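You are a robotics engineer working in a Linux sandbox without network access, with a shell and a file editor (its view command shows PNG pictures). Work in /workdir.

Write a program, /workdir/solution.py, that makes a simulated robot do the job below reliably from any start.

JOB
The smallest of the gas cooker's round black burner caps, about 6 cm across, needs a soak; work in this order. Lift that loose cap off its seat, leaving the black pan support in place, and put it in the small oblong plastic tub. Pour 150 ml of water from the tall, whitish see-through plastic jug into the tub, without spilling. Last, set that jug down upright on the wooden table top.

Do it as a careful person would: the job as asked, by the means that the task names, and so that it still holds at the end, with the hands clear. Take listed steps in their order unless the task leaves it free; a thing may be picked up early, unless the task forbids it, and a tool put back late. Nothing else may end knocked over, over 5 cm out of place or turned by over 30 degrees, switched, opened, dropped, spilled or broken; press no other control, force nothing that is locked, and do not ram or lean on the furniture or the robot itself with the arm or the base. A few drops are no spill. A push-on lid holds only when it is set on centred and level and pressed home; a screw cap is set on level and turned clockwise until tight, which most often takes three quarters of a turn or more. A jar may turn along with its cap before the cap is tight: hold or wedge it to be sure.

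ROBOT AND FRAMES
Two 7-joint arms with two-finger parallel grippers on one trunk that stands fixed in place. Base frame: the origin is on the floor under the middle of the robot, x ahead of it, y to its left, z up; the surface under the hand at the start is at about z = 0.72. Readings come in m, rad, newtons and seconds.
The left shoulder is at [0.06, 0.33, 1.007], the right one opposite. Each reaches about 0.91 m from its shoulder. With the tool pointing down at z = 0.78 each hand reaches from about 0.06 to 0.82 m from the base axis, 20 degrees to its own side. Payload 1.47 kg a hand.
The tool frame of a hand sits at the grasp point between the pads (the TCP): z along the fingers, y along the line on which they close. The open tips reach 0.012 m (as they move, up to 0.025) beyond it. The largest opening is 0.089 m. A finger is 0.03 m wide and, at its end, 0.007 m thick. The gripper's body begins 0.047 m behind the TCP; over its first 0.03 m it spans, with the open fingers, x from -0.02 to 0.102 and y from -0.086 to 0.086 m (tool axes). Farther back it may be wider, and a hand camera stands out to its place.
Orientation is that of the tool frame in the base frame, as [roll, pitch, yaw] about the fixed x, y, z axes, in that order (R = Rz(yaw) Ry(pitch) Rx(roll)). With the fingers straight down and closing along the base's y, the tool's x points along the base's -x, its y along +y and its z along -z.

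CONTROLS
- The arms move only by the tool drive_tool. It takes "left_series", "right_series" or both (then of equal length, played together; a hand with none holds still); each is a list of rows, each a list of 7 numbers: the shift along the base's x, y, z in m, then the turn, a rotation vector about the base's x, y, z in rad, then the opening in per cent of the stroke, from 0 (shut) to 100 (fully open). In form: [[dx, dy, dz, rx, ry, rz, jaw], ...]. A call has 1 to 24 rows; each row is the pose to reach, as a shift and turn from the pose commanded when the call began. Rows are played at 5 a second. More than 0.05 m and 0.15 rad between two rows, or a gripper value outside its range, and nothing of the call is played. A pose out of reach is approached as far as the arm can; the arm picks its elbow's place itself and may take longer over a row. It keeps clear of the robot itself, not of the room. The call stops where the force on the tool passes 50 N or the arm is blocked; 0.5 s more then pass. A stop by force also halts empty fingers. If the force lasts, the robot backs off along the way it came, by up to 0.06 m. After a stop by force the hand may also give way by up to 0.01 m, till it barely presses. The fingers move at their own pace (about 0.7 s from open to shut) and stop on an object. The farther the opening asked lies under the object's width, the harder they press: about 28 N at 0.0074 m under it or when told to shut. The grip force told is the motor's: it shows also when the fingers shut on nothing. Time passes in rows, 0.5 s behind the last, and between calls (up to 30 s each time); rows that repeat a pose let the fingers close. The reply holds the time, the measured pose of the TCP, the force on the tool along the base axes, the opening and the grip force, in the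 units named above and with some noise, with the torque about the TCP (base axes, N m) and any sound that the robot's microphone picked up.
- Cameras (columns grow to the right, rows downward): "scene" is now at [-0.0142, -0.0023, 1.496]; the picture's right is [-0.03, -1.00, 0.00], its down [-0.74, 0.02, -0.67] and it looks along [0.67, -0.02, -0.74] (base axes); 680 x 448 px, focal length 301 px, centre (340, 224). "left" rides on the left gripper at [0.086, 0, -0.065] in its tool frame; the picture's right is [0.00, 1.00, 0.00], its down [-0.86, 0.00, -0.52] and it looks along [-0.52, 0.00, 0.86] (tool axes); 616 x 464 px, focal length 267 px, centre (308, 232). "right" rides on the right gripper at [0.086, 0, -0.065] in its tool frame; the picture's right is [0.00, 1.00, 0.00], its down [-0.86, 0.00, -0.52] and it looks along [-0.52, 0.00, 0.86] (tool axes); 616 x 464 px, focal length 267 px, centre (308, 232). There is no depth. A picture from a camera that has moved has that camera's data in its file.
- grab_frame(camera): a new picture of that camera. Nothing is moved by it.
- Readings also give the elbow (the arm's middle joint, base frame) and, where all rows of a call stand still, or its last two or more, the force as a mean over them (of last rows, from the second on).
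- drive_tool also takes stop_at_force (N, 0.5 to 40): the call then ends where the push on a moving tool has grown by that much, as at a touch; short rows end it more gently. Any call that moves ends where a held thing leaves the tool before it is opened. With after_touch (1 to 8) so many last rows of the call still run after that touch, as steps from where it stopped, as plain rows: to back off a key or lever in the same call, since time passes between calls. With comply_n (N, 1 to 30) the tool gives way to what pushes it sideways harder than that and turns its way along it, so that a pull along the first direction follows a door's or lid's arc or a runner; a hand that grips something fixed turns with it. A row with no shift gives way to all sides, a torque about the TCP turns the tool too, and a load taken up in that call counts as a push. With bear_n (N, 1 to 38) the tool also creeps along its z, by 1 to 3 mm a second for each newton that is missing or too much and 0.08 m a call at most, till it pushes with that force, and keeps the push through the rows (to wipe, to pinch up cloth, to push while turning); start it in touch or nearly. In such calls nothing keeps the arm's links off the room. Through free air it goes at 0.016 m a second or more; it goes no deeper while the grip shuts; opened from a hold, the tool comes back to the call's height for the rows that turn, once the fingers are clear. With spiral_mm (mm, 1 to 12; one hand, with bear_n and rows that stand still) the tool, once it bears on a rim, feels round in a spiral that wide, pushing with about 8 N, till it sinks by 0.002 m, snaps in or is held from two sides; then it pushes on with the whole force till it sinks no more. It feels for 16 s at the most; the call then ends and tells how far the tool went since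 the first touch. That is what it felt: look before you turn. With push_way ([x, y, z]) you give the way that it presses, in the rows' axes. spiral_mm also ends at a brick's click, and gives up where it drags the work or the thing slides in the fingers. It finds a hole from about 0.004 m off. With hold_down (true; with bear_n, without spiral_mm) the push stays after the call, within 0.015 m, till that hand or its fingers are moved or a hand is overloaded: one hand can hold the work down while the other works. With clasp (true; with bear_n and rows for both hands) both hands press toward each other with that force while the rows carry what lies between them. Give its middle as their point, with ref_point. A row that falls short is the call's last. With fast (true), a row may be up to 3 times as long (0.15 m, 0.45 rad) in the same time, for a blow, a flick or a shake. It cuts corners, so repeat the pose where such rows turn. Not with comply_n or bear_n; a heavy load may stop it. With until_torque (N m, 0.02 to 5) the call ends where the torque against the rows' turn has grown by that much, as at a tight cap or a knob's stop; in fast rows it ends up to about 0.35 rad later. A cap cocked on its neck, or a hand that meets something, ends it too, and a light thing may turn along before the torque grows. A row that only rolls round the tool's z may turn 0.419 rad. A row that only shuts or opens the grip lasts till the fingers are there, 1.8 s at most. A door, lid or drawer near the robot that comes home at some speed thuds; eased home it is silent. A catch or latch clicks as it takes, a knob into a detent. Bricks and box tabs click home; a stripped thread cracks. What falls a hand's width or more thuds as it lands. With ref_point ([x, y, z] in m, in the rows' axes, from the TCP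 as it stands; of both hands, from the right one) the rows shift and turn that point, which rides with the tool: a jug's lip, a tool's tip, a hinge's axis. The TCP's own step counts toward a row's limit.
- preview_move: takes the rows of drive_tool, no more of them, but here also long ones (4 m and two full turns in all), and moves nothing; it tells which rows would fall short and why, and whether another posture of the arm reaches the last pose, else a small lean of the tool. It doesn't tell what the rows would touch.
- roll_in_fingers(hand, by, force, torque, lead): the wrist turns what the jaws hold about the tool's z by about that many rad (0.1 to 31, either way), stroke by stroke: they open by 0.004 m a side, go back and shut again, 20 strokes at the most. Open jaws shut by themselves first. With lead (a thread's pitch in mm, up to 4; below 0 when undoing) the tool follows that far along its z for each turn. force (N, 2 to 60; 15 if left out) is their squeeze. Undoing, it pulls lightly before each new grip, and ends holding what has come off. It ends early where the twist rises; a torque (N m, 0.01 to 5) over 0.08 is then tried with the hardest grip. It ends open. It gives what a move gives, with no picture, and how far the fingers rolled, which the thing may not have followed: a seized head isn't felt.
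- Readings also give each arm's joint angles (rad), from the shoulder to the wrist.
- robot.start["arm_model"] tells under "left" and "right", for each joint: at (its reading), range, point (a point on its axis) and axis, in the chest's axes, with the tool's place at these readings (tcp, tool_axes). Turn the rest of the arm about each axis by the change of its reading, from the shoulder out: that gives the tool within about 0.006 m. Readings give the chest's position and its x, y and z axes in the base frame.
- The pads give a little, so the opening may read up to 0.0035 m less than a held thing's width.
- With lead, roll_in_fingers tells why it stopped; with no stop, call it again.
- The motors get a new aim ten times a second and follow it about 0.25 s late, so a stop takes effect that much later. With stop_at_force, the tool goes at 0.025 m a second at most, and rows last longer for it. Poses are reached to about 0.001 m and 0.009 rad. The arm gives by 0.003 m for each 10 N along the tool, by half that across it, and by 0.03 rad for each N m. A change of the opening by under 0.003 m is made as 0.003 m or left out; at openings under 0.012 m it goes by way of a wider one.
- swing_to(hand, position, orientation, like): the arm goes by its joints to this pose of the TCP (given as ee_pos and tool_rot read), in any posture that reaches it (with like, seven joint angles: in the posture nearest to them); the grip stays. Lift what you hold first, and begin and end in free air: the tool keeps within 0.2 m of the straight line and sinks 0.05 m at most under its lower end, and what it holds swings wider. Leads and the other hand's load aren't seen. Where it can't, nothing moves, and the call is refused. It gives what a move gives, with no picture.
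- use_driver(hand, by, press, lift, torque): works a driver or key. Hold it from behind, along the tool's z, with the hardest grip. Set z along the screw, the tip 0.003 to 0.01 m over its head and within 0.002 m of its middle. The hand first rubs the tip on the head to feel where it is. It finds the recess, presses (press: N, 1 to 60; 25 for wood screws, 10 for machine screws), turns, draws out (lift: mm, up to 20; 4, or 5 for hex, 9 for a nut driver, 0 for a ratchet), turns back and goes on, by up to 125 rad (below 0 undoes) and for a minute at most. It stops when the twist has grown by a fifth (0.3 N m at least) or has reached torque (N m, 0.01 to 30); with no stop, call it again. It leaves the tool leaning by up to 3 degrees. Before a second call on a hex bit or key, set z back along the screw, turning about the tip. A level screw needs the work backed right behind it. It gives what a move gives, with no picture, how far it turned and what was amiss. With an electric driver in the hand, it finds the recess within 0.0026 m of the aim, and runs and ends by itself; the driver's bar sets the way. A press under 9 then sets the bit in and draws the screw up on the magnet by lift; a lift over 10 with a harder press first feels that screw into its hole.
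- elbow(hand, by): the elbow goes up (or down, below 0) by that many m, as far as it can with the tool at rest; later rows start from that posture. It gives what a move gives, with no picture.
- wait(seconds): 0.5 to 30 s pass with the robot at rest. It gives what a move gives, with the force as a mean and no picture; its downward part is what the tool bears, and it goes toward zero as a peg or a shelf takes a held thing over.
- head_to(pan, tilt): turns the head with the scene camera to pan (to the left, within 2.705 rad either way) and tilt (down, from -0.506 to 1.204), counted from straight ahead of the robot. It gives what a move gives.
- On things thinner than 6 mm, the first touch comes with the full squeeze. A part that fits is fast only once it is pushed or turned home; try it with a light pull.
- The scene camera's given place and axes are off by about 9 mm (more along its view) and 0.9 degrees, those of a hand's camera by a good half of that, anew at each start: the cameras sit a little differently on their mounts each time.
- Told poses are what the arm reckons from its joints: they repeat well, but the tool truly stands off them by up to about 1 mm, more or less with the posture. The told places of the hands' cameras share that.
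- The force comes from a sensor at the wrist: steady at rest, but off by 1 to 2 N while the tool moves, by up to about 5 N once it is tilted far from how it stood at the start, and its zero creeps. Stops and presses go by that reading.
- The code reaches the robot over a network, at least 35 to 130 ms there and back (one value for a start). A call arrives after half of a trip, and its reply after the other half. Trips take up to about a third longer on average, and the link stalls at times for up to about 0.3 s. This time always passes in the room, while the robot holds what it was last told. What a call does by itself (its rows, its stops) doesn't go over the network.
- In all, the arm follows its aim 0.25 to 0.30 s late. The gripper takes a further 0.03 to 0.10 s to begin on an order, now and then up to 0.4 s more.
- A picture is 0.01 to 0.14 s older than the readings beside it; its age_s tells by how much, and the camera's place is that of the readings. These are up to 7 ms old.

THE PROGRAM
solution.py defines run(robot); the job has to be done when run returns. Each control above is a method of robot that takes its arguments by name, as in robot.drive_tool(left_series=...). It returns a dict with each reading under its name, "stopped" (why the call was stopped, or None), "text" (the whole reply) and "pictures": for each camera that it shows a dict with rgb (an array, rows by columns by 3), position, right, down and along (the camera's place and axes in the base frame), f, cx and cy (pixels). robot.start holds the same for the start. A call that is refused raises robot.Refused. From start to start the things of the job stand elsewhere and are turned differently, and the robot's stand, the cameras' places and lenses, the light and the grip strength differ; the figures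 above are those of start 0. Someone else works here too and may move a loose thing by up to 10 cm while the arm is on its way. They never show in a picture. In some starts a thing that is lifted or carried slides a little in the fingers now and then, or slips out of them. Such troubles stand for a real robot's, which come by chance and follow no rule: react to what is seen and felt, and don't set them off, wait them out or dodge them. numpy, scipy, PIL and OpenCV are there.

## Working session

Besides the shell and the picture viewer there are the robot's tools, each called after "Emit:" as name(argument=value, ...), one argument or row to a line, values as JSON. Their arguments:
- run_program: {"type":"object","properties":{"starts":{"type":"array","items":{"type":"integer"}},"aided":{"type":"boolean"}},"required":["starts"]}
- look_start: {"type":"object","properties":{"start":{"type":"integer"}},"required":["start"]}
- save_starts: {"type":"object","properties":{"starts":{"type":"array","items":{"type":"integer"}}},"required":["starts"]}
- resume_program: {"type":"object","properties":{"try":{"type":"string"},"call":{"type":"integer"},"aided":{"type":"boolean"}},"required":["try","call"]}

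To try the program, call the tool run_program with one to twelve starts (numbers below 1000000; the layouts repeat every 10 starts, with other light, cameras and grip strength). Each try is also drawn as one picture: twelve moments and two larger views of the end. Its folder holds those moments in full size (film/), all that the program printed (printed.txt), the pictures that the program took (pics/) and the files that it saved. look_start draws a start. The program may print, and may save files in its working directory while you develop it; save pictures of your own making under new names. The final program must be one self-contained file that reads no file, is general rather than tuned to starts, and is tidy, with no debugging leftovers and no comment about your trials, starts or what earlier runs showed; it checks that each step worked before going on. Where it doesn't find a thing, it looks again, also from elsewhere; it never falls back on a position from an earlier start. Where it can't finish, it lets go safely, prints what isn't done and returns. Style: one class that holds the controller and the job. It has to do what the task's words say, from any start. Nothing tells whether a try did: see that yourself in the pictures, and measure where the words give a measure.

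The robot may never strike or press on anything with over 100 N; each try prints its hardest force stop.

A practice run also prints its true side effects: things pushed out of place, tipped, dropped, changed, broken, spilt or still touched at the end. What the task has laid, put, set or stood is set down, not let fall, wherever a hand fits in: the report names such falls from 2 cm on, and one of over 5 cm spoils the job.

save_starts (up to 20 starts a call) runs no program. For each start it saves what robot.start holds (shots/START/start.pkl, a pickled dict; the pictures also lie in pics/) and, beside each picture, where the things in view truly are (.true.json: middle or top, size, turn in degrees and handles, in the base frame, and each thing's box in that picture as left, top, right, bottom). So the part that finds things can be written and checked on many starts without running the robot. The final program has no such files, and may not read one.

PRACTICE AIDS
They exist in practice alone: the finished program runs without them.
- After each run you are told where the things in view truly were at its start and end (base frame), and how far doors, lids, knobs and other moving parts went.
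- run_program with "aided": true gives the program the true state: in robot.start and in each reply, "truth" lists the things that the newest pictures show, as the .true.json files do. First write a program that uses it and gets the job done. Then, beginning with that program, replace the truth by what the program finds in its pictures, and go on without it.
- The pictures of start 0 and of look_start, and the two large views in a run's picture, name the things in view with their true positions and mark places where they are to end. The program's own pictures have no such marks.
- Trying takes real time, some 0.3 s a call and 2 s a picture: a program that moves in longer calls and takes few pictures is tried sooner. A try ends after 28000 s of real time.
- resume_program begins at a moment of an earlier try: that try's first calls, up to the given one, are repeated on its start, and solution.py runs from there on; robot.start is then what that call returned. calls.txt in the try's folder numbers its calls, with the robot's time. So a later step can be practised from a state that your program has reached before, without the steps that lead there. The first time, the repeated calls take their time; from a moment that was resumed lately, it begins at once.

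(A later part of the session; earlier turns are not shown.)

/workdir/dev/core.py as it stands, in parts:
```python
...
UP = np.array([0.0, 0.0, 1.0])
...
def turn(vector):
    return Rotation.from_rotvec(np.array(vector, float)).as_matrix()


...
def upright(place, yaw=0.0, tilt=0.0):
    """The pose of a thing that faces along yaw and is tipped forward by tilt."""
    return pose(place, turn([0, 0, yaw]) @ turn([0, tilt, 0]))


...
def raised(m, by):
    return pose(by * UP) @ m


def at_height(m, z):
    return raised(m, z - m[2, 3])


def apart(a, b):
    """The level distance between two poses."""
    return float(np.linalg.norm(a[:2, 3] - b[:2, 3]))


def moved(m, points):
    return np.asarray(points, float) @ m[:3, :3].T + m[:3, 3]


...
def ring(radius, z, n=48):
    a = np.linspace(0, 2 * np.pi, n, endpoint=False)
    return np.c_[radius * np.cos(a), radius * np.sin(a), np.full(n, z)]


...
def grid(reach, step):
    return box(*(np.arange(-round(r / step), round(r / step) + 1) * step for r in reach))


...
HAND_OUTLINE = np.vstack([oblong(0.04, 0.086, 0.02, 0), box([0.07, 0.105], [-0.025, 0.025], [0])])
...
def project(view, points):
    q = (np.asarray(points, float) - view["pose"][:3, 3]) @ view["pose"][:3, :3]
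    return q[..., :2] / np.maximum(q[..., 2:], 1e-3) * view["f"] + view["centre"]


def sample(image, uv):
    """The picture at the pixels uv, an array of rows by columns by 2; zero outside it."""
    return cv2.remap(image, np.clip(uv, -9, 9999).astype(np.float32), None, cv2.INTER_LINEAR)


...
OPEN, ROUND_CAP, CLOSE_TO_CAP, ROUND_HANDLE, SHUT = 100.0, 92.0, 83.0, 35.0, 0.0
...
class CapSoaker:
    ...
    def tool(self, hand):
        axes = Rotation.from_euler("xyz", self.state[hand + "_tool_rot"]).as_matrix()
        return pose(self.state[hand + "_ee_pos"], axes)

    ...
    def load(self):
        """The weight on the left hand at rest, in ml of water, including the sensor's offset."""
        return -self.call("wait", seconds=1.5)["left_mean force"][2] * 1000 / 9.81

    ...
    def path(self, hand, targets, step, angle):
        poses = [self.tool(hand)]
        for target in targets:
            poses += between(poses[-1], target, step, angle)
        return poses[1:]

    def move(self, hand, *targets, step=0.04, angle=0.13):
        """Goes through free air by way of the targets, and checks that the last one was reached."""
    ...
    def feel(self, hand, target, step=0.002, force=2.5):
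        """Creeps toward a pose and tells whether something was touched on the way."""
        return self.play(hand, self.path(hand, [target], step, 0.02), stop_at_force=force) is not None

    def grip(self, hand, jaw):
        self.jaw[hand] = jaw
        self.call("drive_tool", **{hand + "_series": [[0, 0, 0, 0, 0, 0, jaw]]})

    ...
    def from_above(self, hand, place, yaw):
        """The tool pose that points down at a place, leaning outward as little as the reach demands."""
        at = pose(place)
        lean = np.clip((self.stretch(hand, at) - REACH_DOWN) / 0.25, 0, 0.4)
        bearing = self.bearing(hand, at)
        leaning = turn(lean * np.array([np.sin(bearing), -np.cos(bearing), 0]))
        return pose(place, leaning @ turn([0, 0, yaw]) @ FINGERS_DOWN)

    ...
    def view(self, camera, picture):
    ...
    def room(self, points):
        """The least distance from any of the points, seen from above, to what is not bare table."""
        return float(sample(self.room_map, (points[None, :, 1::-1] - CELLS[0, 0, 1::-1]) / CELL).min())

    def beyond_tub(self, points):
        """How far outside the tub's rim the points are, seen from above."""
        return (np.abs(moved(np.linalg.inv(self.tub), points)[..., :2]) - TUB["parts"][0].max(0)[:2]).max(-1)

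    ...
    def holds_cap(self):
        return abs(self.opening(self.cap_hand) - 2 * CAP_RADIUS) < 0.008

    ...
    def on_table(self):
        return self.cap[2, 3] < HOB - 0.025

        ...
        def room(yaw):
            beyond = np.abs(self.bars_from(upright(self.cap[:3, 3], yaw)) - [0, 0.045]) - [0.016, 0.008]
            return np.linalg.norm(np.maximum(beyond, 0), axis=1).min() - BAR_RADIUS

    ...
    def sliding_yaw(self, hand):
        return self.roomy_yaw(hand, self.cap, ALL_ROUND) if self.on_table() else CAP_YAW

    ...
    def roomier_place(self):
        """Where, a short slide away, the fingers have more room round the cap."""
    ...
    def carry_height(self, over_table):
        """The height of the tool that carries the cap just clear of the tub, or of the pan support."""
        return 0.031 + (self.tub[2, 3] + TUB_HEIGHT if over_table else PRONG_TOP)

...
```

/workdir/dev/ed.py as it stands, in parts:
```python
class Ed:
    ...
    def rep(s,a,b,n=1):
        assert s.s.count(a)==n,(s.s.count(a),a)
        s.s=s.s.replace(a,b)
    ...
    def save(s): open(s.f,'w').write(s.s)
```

```bash
cd /workdir; cat dev/x_drop.py; echo ------; cat dev/t_ref3.py; echo ------; cat dev/t_ref3p.py; echo -----; cat dev/tail.py; echo ----; cat dev/build.sh; cat dev/ed.py; ls runs | sed 's/_.*//' | uniq -c
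```

```text
def _main(me):
    """Practice of the recovery: the jaws are opened at awkward places, then the program picks the cap up again."""
    rng = np.random.default_rng(int(abs(me.state["left_ee_pos"][0] * 1e4 + me.state["right_ee_pos"][1] * 3e4)) + int(me.brightest["left"].sum()) % 1000)
    me.attempt("survey", me.survey)
    def regain():
        if me.cap_hand and not me.holds_cap():
            me.cap_hand = None
        if me.cap_hand is None:
            me.clear_view(); me.find_tub()
            me.cap = me.sight_cap(); me.take_cap()
    kinds = list(rng.permutation(_KINDS))
    for cycle in range(_CYCLES):
        ok = me.attempt("regain", regain, tries=6)
        if not ok: _p("END cycle", cycle, ok, me.cap_hand)
        if not ok or cycle == _CYCLES - 1: break
        h, kind = me.cap_hand, kinds[cycle]
        if h == "left" or (me.stretch(h, me.tub) > REACH_DOWN and kind in ("tub", "rim")): kind = "rim" if h == "left" else "front"
        try:
            if kind in ("tub", "rim"):
                for _ in range(200):
                    p = moved(me.tub, [*rng.uniform([-0.11, -0.14], [0.11, 0.14]), 0])
                    b = me.beyond_tub(p)
                    yaw = me.roomy_yaw(h, pose(p), ALL_ROUND)
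                    if (b < -0.025 if kind == "tub" else -0.025 < b < 0.045) and me.room(moved(upright(p, yaw), HAND_OUTLINE)) > 0 and me.stretch(h, pose(p)) < REACH_DOWN: break
                me.bring_cap(me.from_above(h, p, yaw)); me.grip(h, OPEN)
            else:
                me.cap = pose(me.burner[:3, 3])
                start = at_height(me.grasp_pose(h), me.carry_height(False))
                way = me.way_out(h, start)
                me.move(h, at_height(me.tool(h), me.carry_height(False)), step=0.01)
                me.roll_toward(h, way[1])
                me.clear_jug_from(h, [me.tool(h), way[1], way[0], start], 0.012)
                if kind == "front":
                    me.move(h, way[1], pose([rng.uniform(0.02, 0.065), 0, 0]) @ way[1], step=0.03); me.grip(h, OPEN)
                elif kind == "seat":
                    me.move(h, way[1], way[0], pose([*rng.uniform(-0.02, 0.015, 2), 0]) @ start, step=0.03); me.grip(h, OPEN)
                else:
                    me.move(h, way[1], way[0], start, step=0.03)
                    poses = me.path(h, way, 0.03, 0.13)
                    rows = me.rows(h, me.tool(h), poses)
                    k = int(rng.integers(5, 13))
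                    for r in rows[k:]: r[6] = 100.0
                    me.call("drive_tool", right_series=rows[:min(k + 4, 14)]); me.jaw[h] = OPEN
        except RuntimeError:
            continue
        me.look("scene"); me.look(h)
        t = me.robot.truth["small burner cap"]
        _p("END dropped", kind, (np.array(t["centre"]) - me.burner[:3, 3]).round(3), "tub %.3f" % me.beyond_tub(np.array(t["centre"])), "tilt", t.get("tilt"))
_CYCLES = 5
_KINDS = ["tub", "rim", "front", "seat", "way"]
------
import sys; sys.path.insert(0,'/workdir/dev')
from show import *
import show,glob,time,core
rows=[]
F=[]
fit0=core.fit
def fit1(views,shape,*a,**k):
    r=fit0(views,shape,*a,**k); F.append(r); return r
core.fit=fit1
for f in sorted(sum([glob.glob(f'/workdir/runs/{r}_*/log.pkl') for r in sys.argv[2:]],[])):
    L=pickle.load(open(f,'rb')); last=None; cnt=0
    for n,name,pk in L['snaps']:
        if name!='refine_cap': continue
        vs=[v for v in L['views'] if v['id'].split('_')[0]==str(n) and v['camera']!='scene']
        if not vs: continue
        t=vs[0]['truth'].get('small burner cap')
        if t is None: continue
        d=pickle.loads(pk); s=CapSoaker.__new__(CapSoaker); s.__dict__.update(d)
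        neg=apart(s.cap,pose(t['centre']))>.13
        c=np.array(t['centre']); cnt=cnt+1 if last is not None and np.linalg.norm(c-last)<.008 else 0
        if cnt==0: last=c
        if cnt>1 and not neg: continue
        for mask in ([0,1] if not neg and s.burner is not None else [0]):
            v=getview(L,vs[0]['id'])
            v['clear']=np.zeros_like(v['clear']); v['clear'][4:-4,4:-4]=1; h=v['camera']; tool=toolof(v['state'],h)
            for part in finger_boxes(min(v['state'][h+'_opening'],STROKE),FINGER_WITH_LINKS)+[box([0,.03],[-.09,.09],[-.047])]: paint(v,v['clear'],moved(tool,part),0)
            if mask: paint(v,v['clear'],rod(c,c,0.038),0)
            s.__dict__.update(d); F.clear()
            try: s.refine_cap(v,0.11 if v['pose'][2,3]-s.cap[2,3]>.15 else .05)
            except RuntimeError as e:
                rows.append((f[14:-8],v['id'],neg or mask,None)); continue
            cap,share=min(F,key=lambda r:np.linalg.norm(moved(r[0],0.0055*UP)-0.0055*UP-s.cap[:3,3]))
            err=np.linalg.norm((s.cap[:3,3]-c)[:2])
            pts=project(v,moved(cap,np.vstack([ring(r,0.0055,24) for r in (.008,.016,.024)])))[None]
            cl=sample(v['clear'],pts)[0]>.99; red=sample(v['red'],pts)[0][cl]; blue=sample(v['blue'],pts)[0][cl]
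            p,nn=outline(v,CAP,cap,3.0); uv=project(v,moved(cap,p)); seen=sample(v['clear'],uv[None])[0]>.99
            con=contrast(v,CAP,cap,np.zeros((1,3)),0.003)[0]
            rows.append((f[14:-8],v['id'],neg or mask,dict(err=err,share=share,con=con,seen=seen.mean(),face=cl.mean(),red=np.percentile(red,[50,80]) if cl.any() else None,rb=np.percentile(red/(blue+1),[50,80]) if cl.any() else None,tilt=np.degrees(np.arccos(cap[2,2])),tt=t['tilt'],z=s.cap[2,3],tz=c[2]-.0055,table=s.on_table(),med=np.median(v['red']))))
pickle.dump(rows,open(sys.argv[1],'wb'))
------
import pickle,numpy as np
R=pickle.load(open('dev/r_a.pkl','rb'))+pickle.load(open('dev/r_b.pkl','rb'))
f=lambda r:'%s %s err%.0f sh%.2f con%.2f seen%.2f con/seen %.2f face%.2f red%s rb%s t%.0f/%s dz%.0f %s'%(r[0],r[1],r[3]['err']*1e3,r[3]['share'],r[3]['con'],r[3]['seen'],r[3]['con']/r[3]['seen'],r[3]['face'],None if r[3]['red'] is None else r[3]['red'].round(),None if r[3]['rb'] is None else r[3]['rb'].round(2),r[3]['tilt'],r[3]['tt'],(r[3]['z']-r[3]['tz'])*1e3,'T' if r[3]['table'] else 'H')
pos=[r for r in R if not r[2]]; neg=[r for r in R if r[2]]
print('pos',len(pos),'fail',[(r[0],r[1]) for r in pos if r[3] is None],'neg',len(neg),'rejected',sum(r[3] is None for r in neg))
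good=[r for r in pos if r[3] and r[3]['err']<.008]; bad=[r for r in pos if r[3] and r[3]['err']>=.008]
print('good lowest con'); [print(f(r)) for r in sorted(good,key=lambda r:r[3]['con'])[:12]]
print('good lowest share'); [print(f(r)) for r in sorted(good,key=lambda r:r[3]['share'])[:8]]
print('bad'); [print(f(r)) for r in bad]
print('neg highest con'); [print(f(r)) for r in sorted([r for r in neg if r[3]],key=lambda r:-r[3]['con'])[:14]]
-----


# ======================================================================== DEV ONLY
import pickle as _pk, time as _time, traceback as _tb, functools as _ft
np.set_printoptions(precision=4, suppress=True, linewidth=200)
_LOG = dict(calls=[], views=[], events=[])
_ME = []
def _clk():
    return _ME[0].state["clock"] if _ME else 0.0
_TXT = []
def _p(*a):
    line = "[%6.1f] " % _clk() + " ".join(map(str, a)); _TXT.append(line)
    if any(w in line for w in ("STOPPED", "REFUSED", "END")): print(line[:150])
def _d(m):
    return "(%.4f %.4f %.4f y%.1f t%.1f)" % (*m[:3, 3], np.degrees(yaw_of(m)), np.degrees(tilt_of(m)))
_fit0, _search0, _wiv0 = fit, search, water_in_view
_QUIET = [0]; _SH = []
def fit(views, shape, guess, spread, *a, **k):
    r = _fit0(views, shape, guess, spread, *a, **k); _SH.append(r[1])
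    if not _QUIET[0]:
        _p("   fit", shape.get("name", "fingers"), [v.get("id") for v in views], _d(r[0]), "share %.2f" % r[1])
        _LOG["events"].append(("fit", shape.get("name", "fingers"), [v.get("id") for v in views], r, guess))
    return r
def search(views, shape, guesses, reach, step):
    r = _search0(views, shape, guesses, reach, step)
    if not _QUIET[0]:
        _p("   search", shape.get("name", "fingers"), _d(r[0]), "score %.2f" % r[1])
    return r
def water_in_view(view, jug, least, most):
    r = _wiv0(view, jug, least, most)
    _p("   WATER view", view.get("id"), "seen", r, "window %.0f..%.0f" % (least, most), "free", _wiv0(view, jug, 30, 1200))
    _LOG["events"].append(("water", view.get("id"), jug, r, least, most))
    return r

class _Proxy:
    def __init__(s, robot):
        if "_SNAP" in globals():
            if "left_ee_pos" not in robot.start: robot.start = robot.wait(seconds=0.5)
            robot.start["pictures"] = {h: robot.grab_frame(camera=h)["pictures"][h] for h in HANDS}
        s._r, s.start, s.Refused, s.n, s.truth = robot, robot.start, robot.Refused, 0, {}
        s.see(robot.start)
    def see(s, r):
        t = r.get("truth")
        if t:
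            for th in (t["things"] if isinstance(t, dict) else t):
                s.truth[th["name"]] = th
    def __getattr__(s, name):
        f = getattr(s._r, name)
        def g(**k):
            t0 = _time.time()
            s.n += 1
            try:
                r = f(**k)
            except s.Refused as e:
                _p("REFUSED", s.n, name, e); raise
            s.see(r)
            _LOG["calls"].append((s.n, name, k, {a: b for a, b in r.items() if a not in ("pictures", "truth")}, _time.time() - t0))
            if name == "preview_move":
                _p("PREVIEW", s.n, r["text"])
            elif r.get("stopped"):
                _p("touch" if "as was asked" in r["stopped"] else "STOPPED", s.n, name, r["stopped"][:34 if "as was asked" in r["stopped"] else 300], r.get("left_contact_force"), r.get("right_contact_force"))
            if name == "drive_tool" and ("sound" in r["text"].lower() or "thud" in r["text"].lower()):
                _p("SOUND", s.n, [l for l in r["text"].splitlines() if "sound" in l.lower() or "thud" in l.lower()])
            return r
        return g

class Dev(CapSoaker):
    def __init__(s, robot):
        s.jug_in_hand = s.tub = s.cap_hand = None; super().__init__(_Proxy(robot)); _ME.append(s)
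    def calibrate(s, hand):
        _QUIET[0] += 1
        try:
            super().calibrate(hand)
        finally:
            _QUIET[0] -= 1
        m = np.linalg.inv(s.told_mount[hand]) @ s.mount[hand]
        _p("   mount", hand, (m[:3, 3] * 1000).round(1), (turn_of(m[:3, :3]) * 1000).round(1), "share %.2f" % max(_SH[-7:]))
    def view(s, camera, picture):
        v = super().view(camera, picture); v["id"] = "%d_%s" % (s.robot.n, camera)
        _LOG["views"].append(dict(id=v["id"], camera=camera, pose=v["pose"], f=v["f"], centre=v["centre"], clock=_clk(),
            jpg=cv2.imencode(".png", np.ascontiguousarray(np.asarray(picture["rgb"], np.uint8)[..., ::-1]))[1],
            state={a: b for a, b in s.state.items() if a not in ("pictures", "truth")}, truth=dict(s.robot.truth),
            jug_in_hand=s.jug_in_hand, tub=s.tub, ref=dict(clear=v['clear'])))
        for old in _LOG['views'][:-4]: _pack(old)
        return v
    def sight(s, shape, *a):
        _QUIET[0] += 1
        try:
            r = super().sight(shape, *a)
        finally:
            _QUIET[0] -= 1
        _p("   sight", shape["name"], r[0]["id"], _d(r[1]))
        return r
    def feel(s, hand, target, **k):
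        if hand == "left" and s.jug_in_hand is not None: s.laden = np.mean([s.load() for _ in range(2)])
        return super().feel(hand, target, **k)
    def grip(s, hand, jaw):
        held = hand == "left" and s.jug_in_hand is not None and jaw == ROUND_HANDLE and hasattr(s, "laden")
        super().grip(hand, jaw)
        if held: _p("END set-down weight %.1f volume %.1f" % (s.laden - np.mean([s.load() for _ in range(2)]), s.volume))
    def tr(s):
        return " ".join("%s %s y%s t%s" % (n.split()[-1], np.round(t["centre"], 4), t.get("yaw"), t.get("tilt")) for n, t in s.robot.truth.items()
                        if n in ("small burner cap", "clear plastic tub", "plastic jug"))
    def joints(s):
        return "L%s R%s" % (np.round(s.state["left_joint angles"], 2), np.round(s.state["right_joint angles"], 2))

def _wrap(name):
    f = getattr(Dev, name)
    def g(s, *a, **k):
        _p(">", name, "call", s.robot.n, *[_d(x) if getattr(x, "shape", 0) == (4, 4) else x for x in a if not isinstance(x, (list, dict))])
        _LOG.setdefault("snaps", []).append((s.robot.n, name, _pk.dumps({a_: b_ for a_, b_ in s.__dict__.items() if a_ not in ("robot", "state", "troubles", "brightest", "room_map", "table_red") and not callable(b_)})))
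        try:
            r = f(s, *a, **k)
        except Exception as e:
            _p("!", name, repr(e), s.joints()); raise
        extra = ""
        if name == "read_water": extra = "volume %.1f tare %.1f poured %.1f crest %.2f" % (s.volume, s.tare, s.poured, np.degrees(s.crest_error))
        if name in ("refine_cap", "slide_cap", "close_on_cap"): extra = _d(s.cap) + " " + s.tr()[:48] + " tool %s" % s.tool("right")[:3, 3]
        if name == "dispense": extra = "expected %.1f" % s.expected
        if name == "take_jug": extra = "END volume %s opening %.4f" % (s.volume, s.opening("left"))
        if name == "watch_jug": extra = "in hand %s rpy %s open %.4f" % ((moved(s.jug_in_hand, HANDLE_GRIP[:3, 3]) * 1000).round(1), np.degrees(turn_of((HANDLE_GRIP @ s.jug_in_hand)[:3, :3])).round(1), s.opening("left"))
        if name in ("find_tub", "survey"): extra = _d(s.tub) + " " + s.tr()
        if name in ("park", "roll_toward", "carry_jug", "tip_to", "take_cap", "lay_cap", "stand_jug", "bring_cap"): extra = s.joints()
        _p("<", name, r if isinstance(r, (bool, float, np.bool_)) else "", extra)
        return r
    setattr(Dev, name, g)
for _n in ("survey park roll_toward approach_cap refine_cap slide_cap close_on_cap hover find_tub cap_in_tub clear_jug_from take_cap deliver_cap bring_cap lay_cap take_jug watch_jug "
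           "carry_jug put_jug_back lower_jug stand_jug tip_to face_tub read_water dispense finish put_cap_down feel cap_into_tub pour").split():
    if hasattr(Dev, _n): _wrap(_n)

def _pack(v):
    r = v.pop("ref", None)
    if r is not None:
        v["clear"] = cv2.imencode(".png", (r["clear"] * 255).astype(np.uint8))[1]

def _save():
    for v in _LOG["views"]: _pack(v)
    _LOG["room"] = _ME[0].room_map; _LOG["table_red"] = _ME[0].table_red; _LOG["mount"] = _ME[0].mount
    open("dev.txt", "w").write("\n".join(_TXT) + "\n")
    _pk.dump(_LOG, open("log.pkl", "wb"))

def run(robot):
    t0 = _time.time()
    me = Dev(robot)
    if "_SNAP" in globals():
        import base64, zlib
        me.__dict__.update(_pk.loads(zlib.decompress(base64.b64decode(_SNAP))))
    try:
        _main(me)
    except Exception:
        print(_tb.format_exc())
    finally:
        import resource
        _p("END real %.0f s cpu %.0f mem %d" % (_time.time() - t0, _time.process_time(), resource.getrusage(resource.RUSAGE_SELF).ru_maxrss / 1000))
        _save()

def _main(me):
    me.run()
----
#!/bin/bash
# build.sh [main-snippet]
cd /workdir; cat dev/core.py dev/tail.py $@ > solution.py; python3 -c "import ast;ast.parse(open('solution.py').read())" && echo built
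class Ed:
    def __init__(s,f='/workdir/dev/core.py'): s.f=f; s.s=open(f).read()
    def rep(s,a,b,n=1):
        assert s.s.count(a)==n,(s.s.count(a),a)
        s.s=s.s.replace(a,b)
    def span(s,a,b,new):
        i=s.s.index(a); j=s.s.index(b,i+1); s.s=s.s[:i]+new+s.s[j:]
    def save(s): open(s.f,'w').write(s.s)
      1 002
      1 003
      1 004
      3 005
      2 006
      4 007
      1 008
      8 009
     10 010
      5 011
      6 012
     10 013
      1 014
      1 015
     10 016
      8 017
     10 018
      2 019
      8 020
```

```bash
cd /workdir; cat > /tmp/a.py <<'E'
import pickle,numpy as np
R=pickle.load(open('dev/r_a.pkl','rb'))+pickle.load(open('dev/r_b.pkl','rb'))
pos=[r[3] for r in R if not r[2] and r[3] and r[3]['err']<.008]; neg=[r[3] for r in R if r[2] and r[3]]
print(len(pos),len(neg))
F={'share':lambda d:d['share'],'con':lambda d:d['con'],'con/seen':lambda d:d['con']/d['seen'],'seen':lambda d:d['seen'],'face':lambda d:d['face'],
'red50':lambda d:d['red'][0] if d['red'] is not None else np.nan,'red80':lambda d:d['red'][1] if d['red'] is not None else np.nan,
'red80/med':lambda d:d['red'][1]/d['med'] if d['red'] is not None else np.nan,
'rb50':lambda d:d['rb'][0] if d['rb'] is not None else np.nan,'rb80':lambda d:d['rb'][1] if d['rb'] is not None else np.nan,'tilt':lambda d:d['tilt']}
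for k,f in F.items():
    print('%-10s'%k,'pos',np.nanpercentile([f(d) for d in pos],[0,2,5,25,50,75,95,98,100]).round(2))
    print('%-10s'%'','neg',np.nanpercentile([f(d) for d in neg],[0,2,5,25,50,75,95,98,100]).round(2))
E
python3 /tmp/a.py
```

```text
235 137
share      pos [0.5  0.68 0.78 0.86 0.93 0.98 1.   1.   1.  ]
           neg [0.43 0.45 0.48 0.54 0.61 0.69 0.83 0.89 1.  ]
con        pos [0.26 0.43 0.51 0.66 0.8  0.95 1.   1.   1.  ]
           neg [-0.34 -0.07  0.    0.22  0.36  0.48  0.68  0.83  0.97]
con/seen   pos [0.34 0.5  0.59 0.7  0.84 0.97 1.   1.   1.05]
           neg [-0.65 -0.07  0.    0.33  0.49  0.74  0.93  0.95  1.06]
seen       pos [0.41 0.64 0.74 1.   1.   1.   1.   1.   1.  ]
           neg [0.26 0.34 0.41 0.56 0.75 1.   1.   1.   1.  ]
face       pos [0.32 0.66 0.84 1.   1.   1.   1.   1.   1.  ]
           neg [0.   0.18 0.25 0.69 0.94 1.   1.   1.   1.  ]
red50      pos [14.29 27.66 29.28 41.1  46.18 52.97 65.37 72.24 97.58]
           neg [ 19.38  29.75  40.71  77.91 117.96 168.48 193.02 200.04 211.86]
red80      pos [ 18.83  31.56  34.5   50.04  59.13  72.62 193.38 220.73 241.42]
           neg [ 20.97  31.78  43.52  92.81 134.94 178.4  204.32 208.71 222.47]
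red80/med  pos [0.15 0.22 0.24 0.32 0.43 0.59 1.55 1.67 1.84]
           neg [0.16 0.21 0.26 0.67 0.97 1.26 1.63 1.69 1.76]
rb50       pos [0.5  0.52 0.53 0.62 0.64 0.68 0.71 0.72 0.79]
           neg [0.55 0.63 0.67 0.99 1.28 1.47 1.94 2.08 2.25]
rb80       pos [0.53 0.54 0.55 0.65 0.7  0.75 0.94 0.96 2.12]
           neg [0.58 0.66 0.8  1.08 1.39 1.62 2.09 2.2  2.38]
tilt       pos [1.0000e-02 3.0000e-02 6.0000e-02 3.0000e-01 2.2100e+00 3.8000e+00
 2.2290e+01 2.5470e+01 1.0711e+02]
           neg [2.0000e-02 7.0000e-02 1.8000e-01 2.1970e+01 4.0950e+01 5.2150e+01
 8.9970e+01 9.3430e+01 1.0131e+02]
```

```bash
cd /workdir; cp dev/core.py dev/core_v016.py; cat > /tmp/e.py <<'E'
import sys; sys.path.insert(0,'/workdir/dev')
from ed import Ed
e=Ed()
e.rep('''        self.room_map = None        # over the table's cells: the distance to what is not bare wood, below 0 within it
''','''        self.room_map = None        # over the table's cells: the signed distance to what is not bare wood
''')
e.rep('''        self.cap_fell = False       # whether it has just slipped out of that hand
''','''        self.cap_fell = False       # whether it has just slipped out of that hand
        self.slid_from = []         # the places from which the fingertips have tried to slide it
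''')
e.rep('''        free = self.beyond_tub(self.cap[:3, 3]) < 0 or self.room(moved(upright(self.cap[:3, 3], best), HAND_OUTLINE)) > 0
''','''        free = self.cap_over_tub() or self.room(moved(upright(self.cap[:3, 3], best), HAND_OUTLINE)) > 0
''')
e.rep('''        if self.cap is not None and self.cap_hand is None and self.beyond_tub(self.cap[:3, 3]) > 0:
''','''        if self.cap is not None and self.cap_hand is None and not self.cap_over_tub():
''')
e.rep('''    def seated(self):
''','''    def cap_over_tub(self):
        return self.beyond_tub(self.cap[:3, 3]) < 0

    def seated(self):
''')
e.rep('''        if self.on_table():
            side = np.sign(self.beyond_tub(place))
            return max(place + grid([0.05, 0.05, 0], 0.005), key=lambda p: min(
                self.room(p[None]) - 0.03, side * self.beyond_tub(p), 0.08) - 0.1 * np.linalg.norm(p - place))
''','''        if self.cap_over_tub():
            return self.tub[:3, 3]
        if self.on_table():
            return max(place + grid([0.05, 0.05, 0], 0.005), key=lambda p: min(
                self.room(p[None]) - 0.03, self.beyond_tub(p), 0.08) - 0.1 * np.linalg.norm(p - place))
''')
e.rep('''        """Slides the cap toward a roomier place with the shut fingertips on it, as far as they can go."""
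        place, goal, yaw = self.cap[:3, 3], self.roomier_place(), self.sliding_yaw(hand)
        shift = (goal - place) * [1, 1, 0]
        axes = max((self.from_above(hand, p, yaw)[:3, :3] for p in (place, goal)), key=lambda m: m[2, 2])
''','''        """Slides the cap toward a roomier place with the shut fingertips on it; if it sticks, another way."""
        place, yaw = self.cap[:3, 3], self.sliding_yaw(hand)
        shift = (self.roomier_place() - place) * [1, 1, 0]
        in_vain = sum(np.linalg.norm(place - earlier) < 0.006 for earlier in self.slid_from)
        self.slid_from.append(place)
        if in_vain:
            shift = turn((np.arctan2(shift[1], shift[0]) + 2.4 * in_vain) * UP) @ [0.03, 0, 0]
        axes = max((self.from_above(hand, p, yaw)[:3, :3] for p in (place, place + shift)), key=lambda m: m[2, 2])
''')
e.rep('''        best, merit = None, 0.4
        for guesses, slant, handicap in cases:
''','''        best, merit = None, 0.45
        blue_black = view["clear"] * (view["red"] < 0.9 * view["blue"])
        for guesses, slant, handicap in cases:
''')
e.rep('''                face = sample(view["clear"], project(view, moved(cap, ring(0.015, 0.005)))[None]).mean()
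                score = share * min(0.5 + face, 1) - handicap
                if score > merit:
''','''                face = sample(blue_black, project(view, moved(cap, ring(0.018, 0.005)))[None]).mean()
                score = share * min(0.3 + face, 1) - handicap
                if score > merit and (self.on_table() or self.burner is None or apart(cap, self.burner) < 0.16):
''')
e.rep('''        self.cap_hand = hand
        if not self.holds_cap():
            self.cap_hand = None
            self.grip(hand, CLOSE_TO_CAP)
            raise RuntimeError("the fingers did not close on the cap")
        lifted = at_height(self.tool(hand), self.carry_height(self.on_table()))
        self.move(hand, raised(self.tool(hand), 0.008), raised(self.tool(hand), 0.016), lifted, step=0.009)
''','''        self.cap_hand, self.slid_from = hand, []
        if not self.holds_cap() or self.feel(hand, raised(self.tool(hand), 0.016), step=0.005, force=12.0):
            self.cap_hand = None
            self.grip(hand, CLOSE_TO_CAP)
            raise RuntimeError("the cap did not come up with the fingers")
        lifted = at_height(self.tool(hand), self.carry_height(self.on_table()))
        self.move(hand, lifted, step=0.009)
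''')
e.save()
E
python3 /tmp/e.py; cp dev/r_a.pkl dev/r_a0.pkl; cp dev/r_b.pkl dev/r_b0.pkl; (time python3 dev/t_ref3.py dev/r_a.pkl 013 016 017 019 > /tmp/a.log 2>&1 &  time python3 dev/t_ref3.py dev/r_b.pkl 020 > /tmp/b.log 2>&1; wait); cat /tmp/a.log /tmp/b.log; python3 dev/t_ref3p.py
```

```text
pos 218 fail [('017_start56', '115_right')] neg 197 rejected 186
good lowest con
019_start106 43_right err7 sh0.87 con0.26 seen0.77 con/seen 0.34 face0.96 red[44. 57.] rb[0.57 0.58] t19/155 dz-8 H
017_start50 150_right err3 sh0.91 con0.33 seen0.46 con/seen 0.73 face0.44 red[ 71. 214.] rb[0.63 0.84] t0/180 dz1 T
020_start69 133_right err1 sh0.72 con0.36 seen0.71 con/seen 0.50 face0.85 red[42. 54.] rb[0.64 0.71] t0/0 dz3 H
020_start67 297_right err0 sh0.77 con0.43 seen0.72 con/seen 0.59 face0.71 red[46. 56.] rb[0.69 0.76] t0/0 dz1 H
020_start67 299_right err1 sh0.79 con0.43 seen0.72 con/seen 0.60 face0.68 red[47. 60.] rb[0.69 0.76] t0/0 dz2 H
020_start69 126_right err1 sh0.85 con0.45 seen0.93 con/seen 0.48 face1.00 red[40. 54.] rb[0.65 0.7 ] t0/0 dz1 H
017_start54 46_right err1 sh0.78 con0.46 seen0.96 con/seen 0.48 face1.00 red[ 97. 125.] rb[0.69 0.73] t22/20 dz1 H
020_start69 105_right err1 sh0.95 con0.51 seen1.00 con/seen 0.51 face1.00 red[62. 89.] rb[0.68 0.77] t4/0 dz3 H
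017_start54 48_right err1 sh0.92 con0.51 seen0.95 con/seen 0.54 face1.00 red[ 58. 111.] rb[0.64 0.7 ] t22/20 dz1 H
020_start60 112_right err2 sh0.97 con0.52 seen0.57 con/seen 0.91 face0.82 red[44. 49.] rb[0.57 0.6 ] t0/0 dz3 T
020_start69 112_right err4 sh0.64 con0.53 seen0.89 con/seen 0.60 face1.00 red[46. 60.] rb[0.65 0.72] t0/0 dz5 H
017_start50 128_right err0 sh1.00 con0.56 seen0.54 con/seen 1.04 face0.51 red[41. 44.] rb[0.55 0.57] t0/180 dz-2 T
good lowest share
020_start67 283_right err8 sh0.63 con0.67 seen0.85 con/seen 0.80 face0.93 red[50. 65.] rb[0.7  0.74] t0/0 dz10 H
020_start69 112_right err4 sh0.64 con0.53 seen0.89 con/seen 0.60 face1.00 red[46. 60.] rb[0.65 0.72] t0/0 dz5 H
017_start52 103_right err2 sh0.65 con0.70 seen1.00 con/seen 0.70 face1.00 red[53. 70.] rb[0.65 0.7 ] t0/180 dz-3 T
020_start69 119_right err5 sh0.67 con0.59 seen0.85 con/seen 0.69 face0.69 red[41. 53.] rb[0.64 0.69] t0/0 dz6 H
020_start69 133_right err1 sh0.72 con0.36 seen0.71 con/seen 0.50 face0.85 red[42. 54.] rb[0.64 0.71] t0/0 dz3 H
013_start33 25_right err1 sh0.75 con0.69 seen1.00 con/seen 0.69 face1.00 red[43. 55.] rb[0.72 0.75] t0/0 dz2 H
020_start67 297_right err0 sh0.77 con0.43 seen0.72 con/seen 0.59 face0.71 red[46. 56.] rb[0.69 0.76] t0/0 dz1 H
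017_start54 46_right err1 sh0.78 con0.46 seen0.96 con/seen 0.48 face1.00 red[ 97. 125.] rb[0.69 0.73] t22/20 dz1 H
bad
020_start67 290_right err9 sh0.69 con0.49 seen0.67 con/seen 0.73 face0.82 red[33. 51.] rb[0.67 0.73] t8/0 dz18 H
neg highest con
020_start63 80_right err476 sh0.71 con0.87 seen1.00 con/seen 0.87 face1.00 red[55. 68.] rb[0.65 0.68] t62/101 dz82 H
020_start66 109_right err103 sh0.71 con0.79 seen0.97 con/seen 0.81 face1.00 red[13. 17.] rb[0.58 0.62] t50/0 dz21 H
017_start54 72_right err161 sh0.82 con0.58 seen0.87 con/seen 0.66 face1.00 red[20. 22.] rb[0.58 0.6 ] t51/22 dz6 H
020_start67 314_right err132 sh0.83 con0.57 seen0.91 con/seen 0.63 face1.00 red[19. 21.] rb[0.55 0.58] t50/0 dz15 H
020_start67 283_right err147 sh0.63 con0.41 seen1.00 con/seen 0.41 face1.00 red[185. 188.] rb[0.85 0.86] t15/0 dz30 H
020_start69 105_right err54 sh0.59 con0.28 seen0.86 con/seen 0.32 face1.00 red[164. 184.] rb[0.89 0.9 ] t22/0 dz23 H
020_start67 290_right err82 sh0.59 con0.13 seen1.00 con/seen 0.13 face1.00 red[173. 179.] rb[0.87 0.88] t0/0 dz-8 H
017_start50 106_right err76 sh0.53 con0.02 seen0.89 con/seen 0.03 face1.00 red[192. 197.] rb[0.89 0.9 ] t5/180 dz4 H
020_start67 297_right err77 sh0.50 con0.02 seen1.00 con/seen 0.02 face1.00 red[165. 182.] rb[0.88 0.9 ] t0/0 dz-10 H
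017_start50 70_right err74 sh0.55 con-0.07 seen0.88 con/seen -0.08 face0.99 red[192. 197.] rb[0.89 0.9 ] t19/180 dz5 H
020_start67 299_right err77 sh0.49 con-0.10 seen1.00 con/seen -0.10 face1.00 red[163. 183.] rb[0.88 0.9 ] t0/0 dz-11 H
real	1m12.877s
user	1m11.115s
sys	0m0.581s

real	1m23.765s
user	2m33.110s
sys	0m0.:00s
```

```bash
cd /workdir; cat > /tmp/e.py <<'E'
import sys; sys.path.insert(0,'/workdir/dev')
from ed import Ed
e=Ed()
e.rep('''(view["red"] < 0.9 * view["blue"])''','''(view["red"] < np.minimum(0.95 * view["blue"], 140))''')
e.save()
E
python3 /tmp/e.py; (python3 dev/t_ref3.py dev/r_a.pkl 013 016 017 019 > /tmp/a.log 2>&1 &  python3 dev/t_ref3.py dev/r_b.pkl 020 > /tmp/b.log 2>&1; wait); cat /tmp/a.log /tmp/b.log; python3 dev/t_ref3p.py | (head -1; sed -n '/^bad/,$p'); python3 dev/show.py dev/m.png 2 1 17s56:115 20s63:80; grep -n "115_right" runs/017_start56/dev.txt | tail -3
```

```text
pos 218 fail [('017_start56', '115_right')] neg 197 rejected 193
944:[ 165.6]    fit cap ['115_right'] (0.5995 -0.0612 0.7505 y-39.6 t68.4) share 0.29
945:[ 165.6]    fit cap ['115_right'] (0.5649 -0.0443 0.7556 y12.2 t92.2) share 0.31
946:[ 165.6]    fit cap ['115_right'] (0.5724 -0.0563 0.7542 y-163.5 t87.7) share 0.27
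```

View /workdir/dev/m.png

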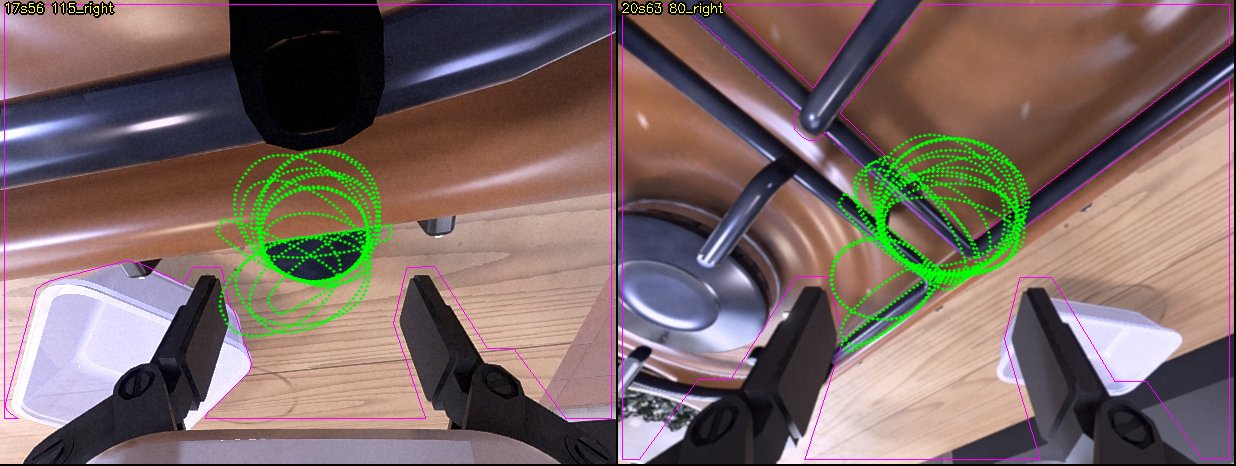

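```bash
cd /workdir; sed -i 's/_CYCLES = 5/_CYCLES = 4/; s/tries=6/tries=4/' dev/x_drop.py; dev/build.sh dev/x_drop.py
```

```text
built
```

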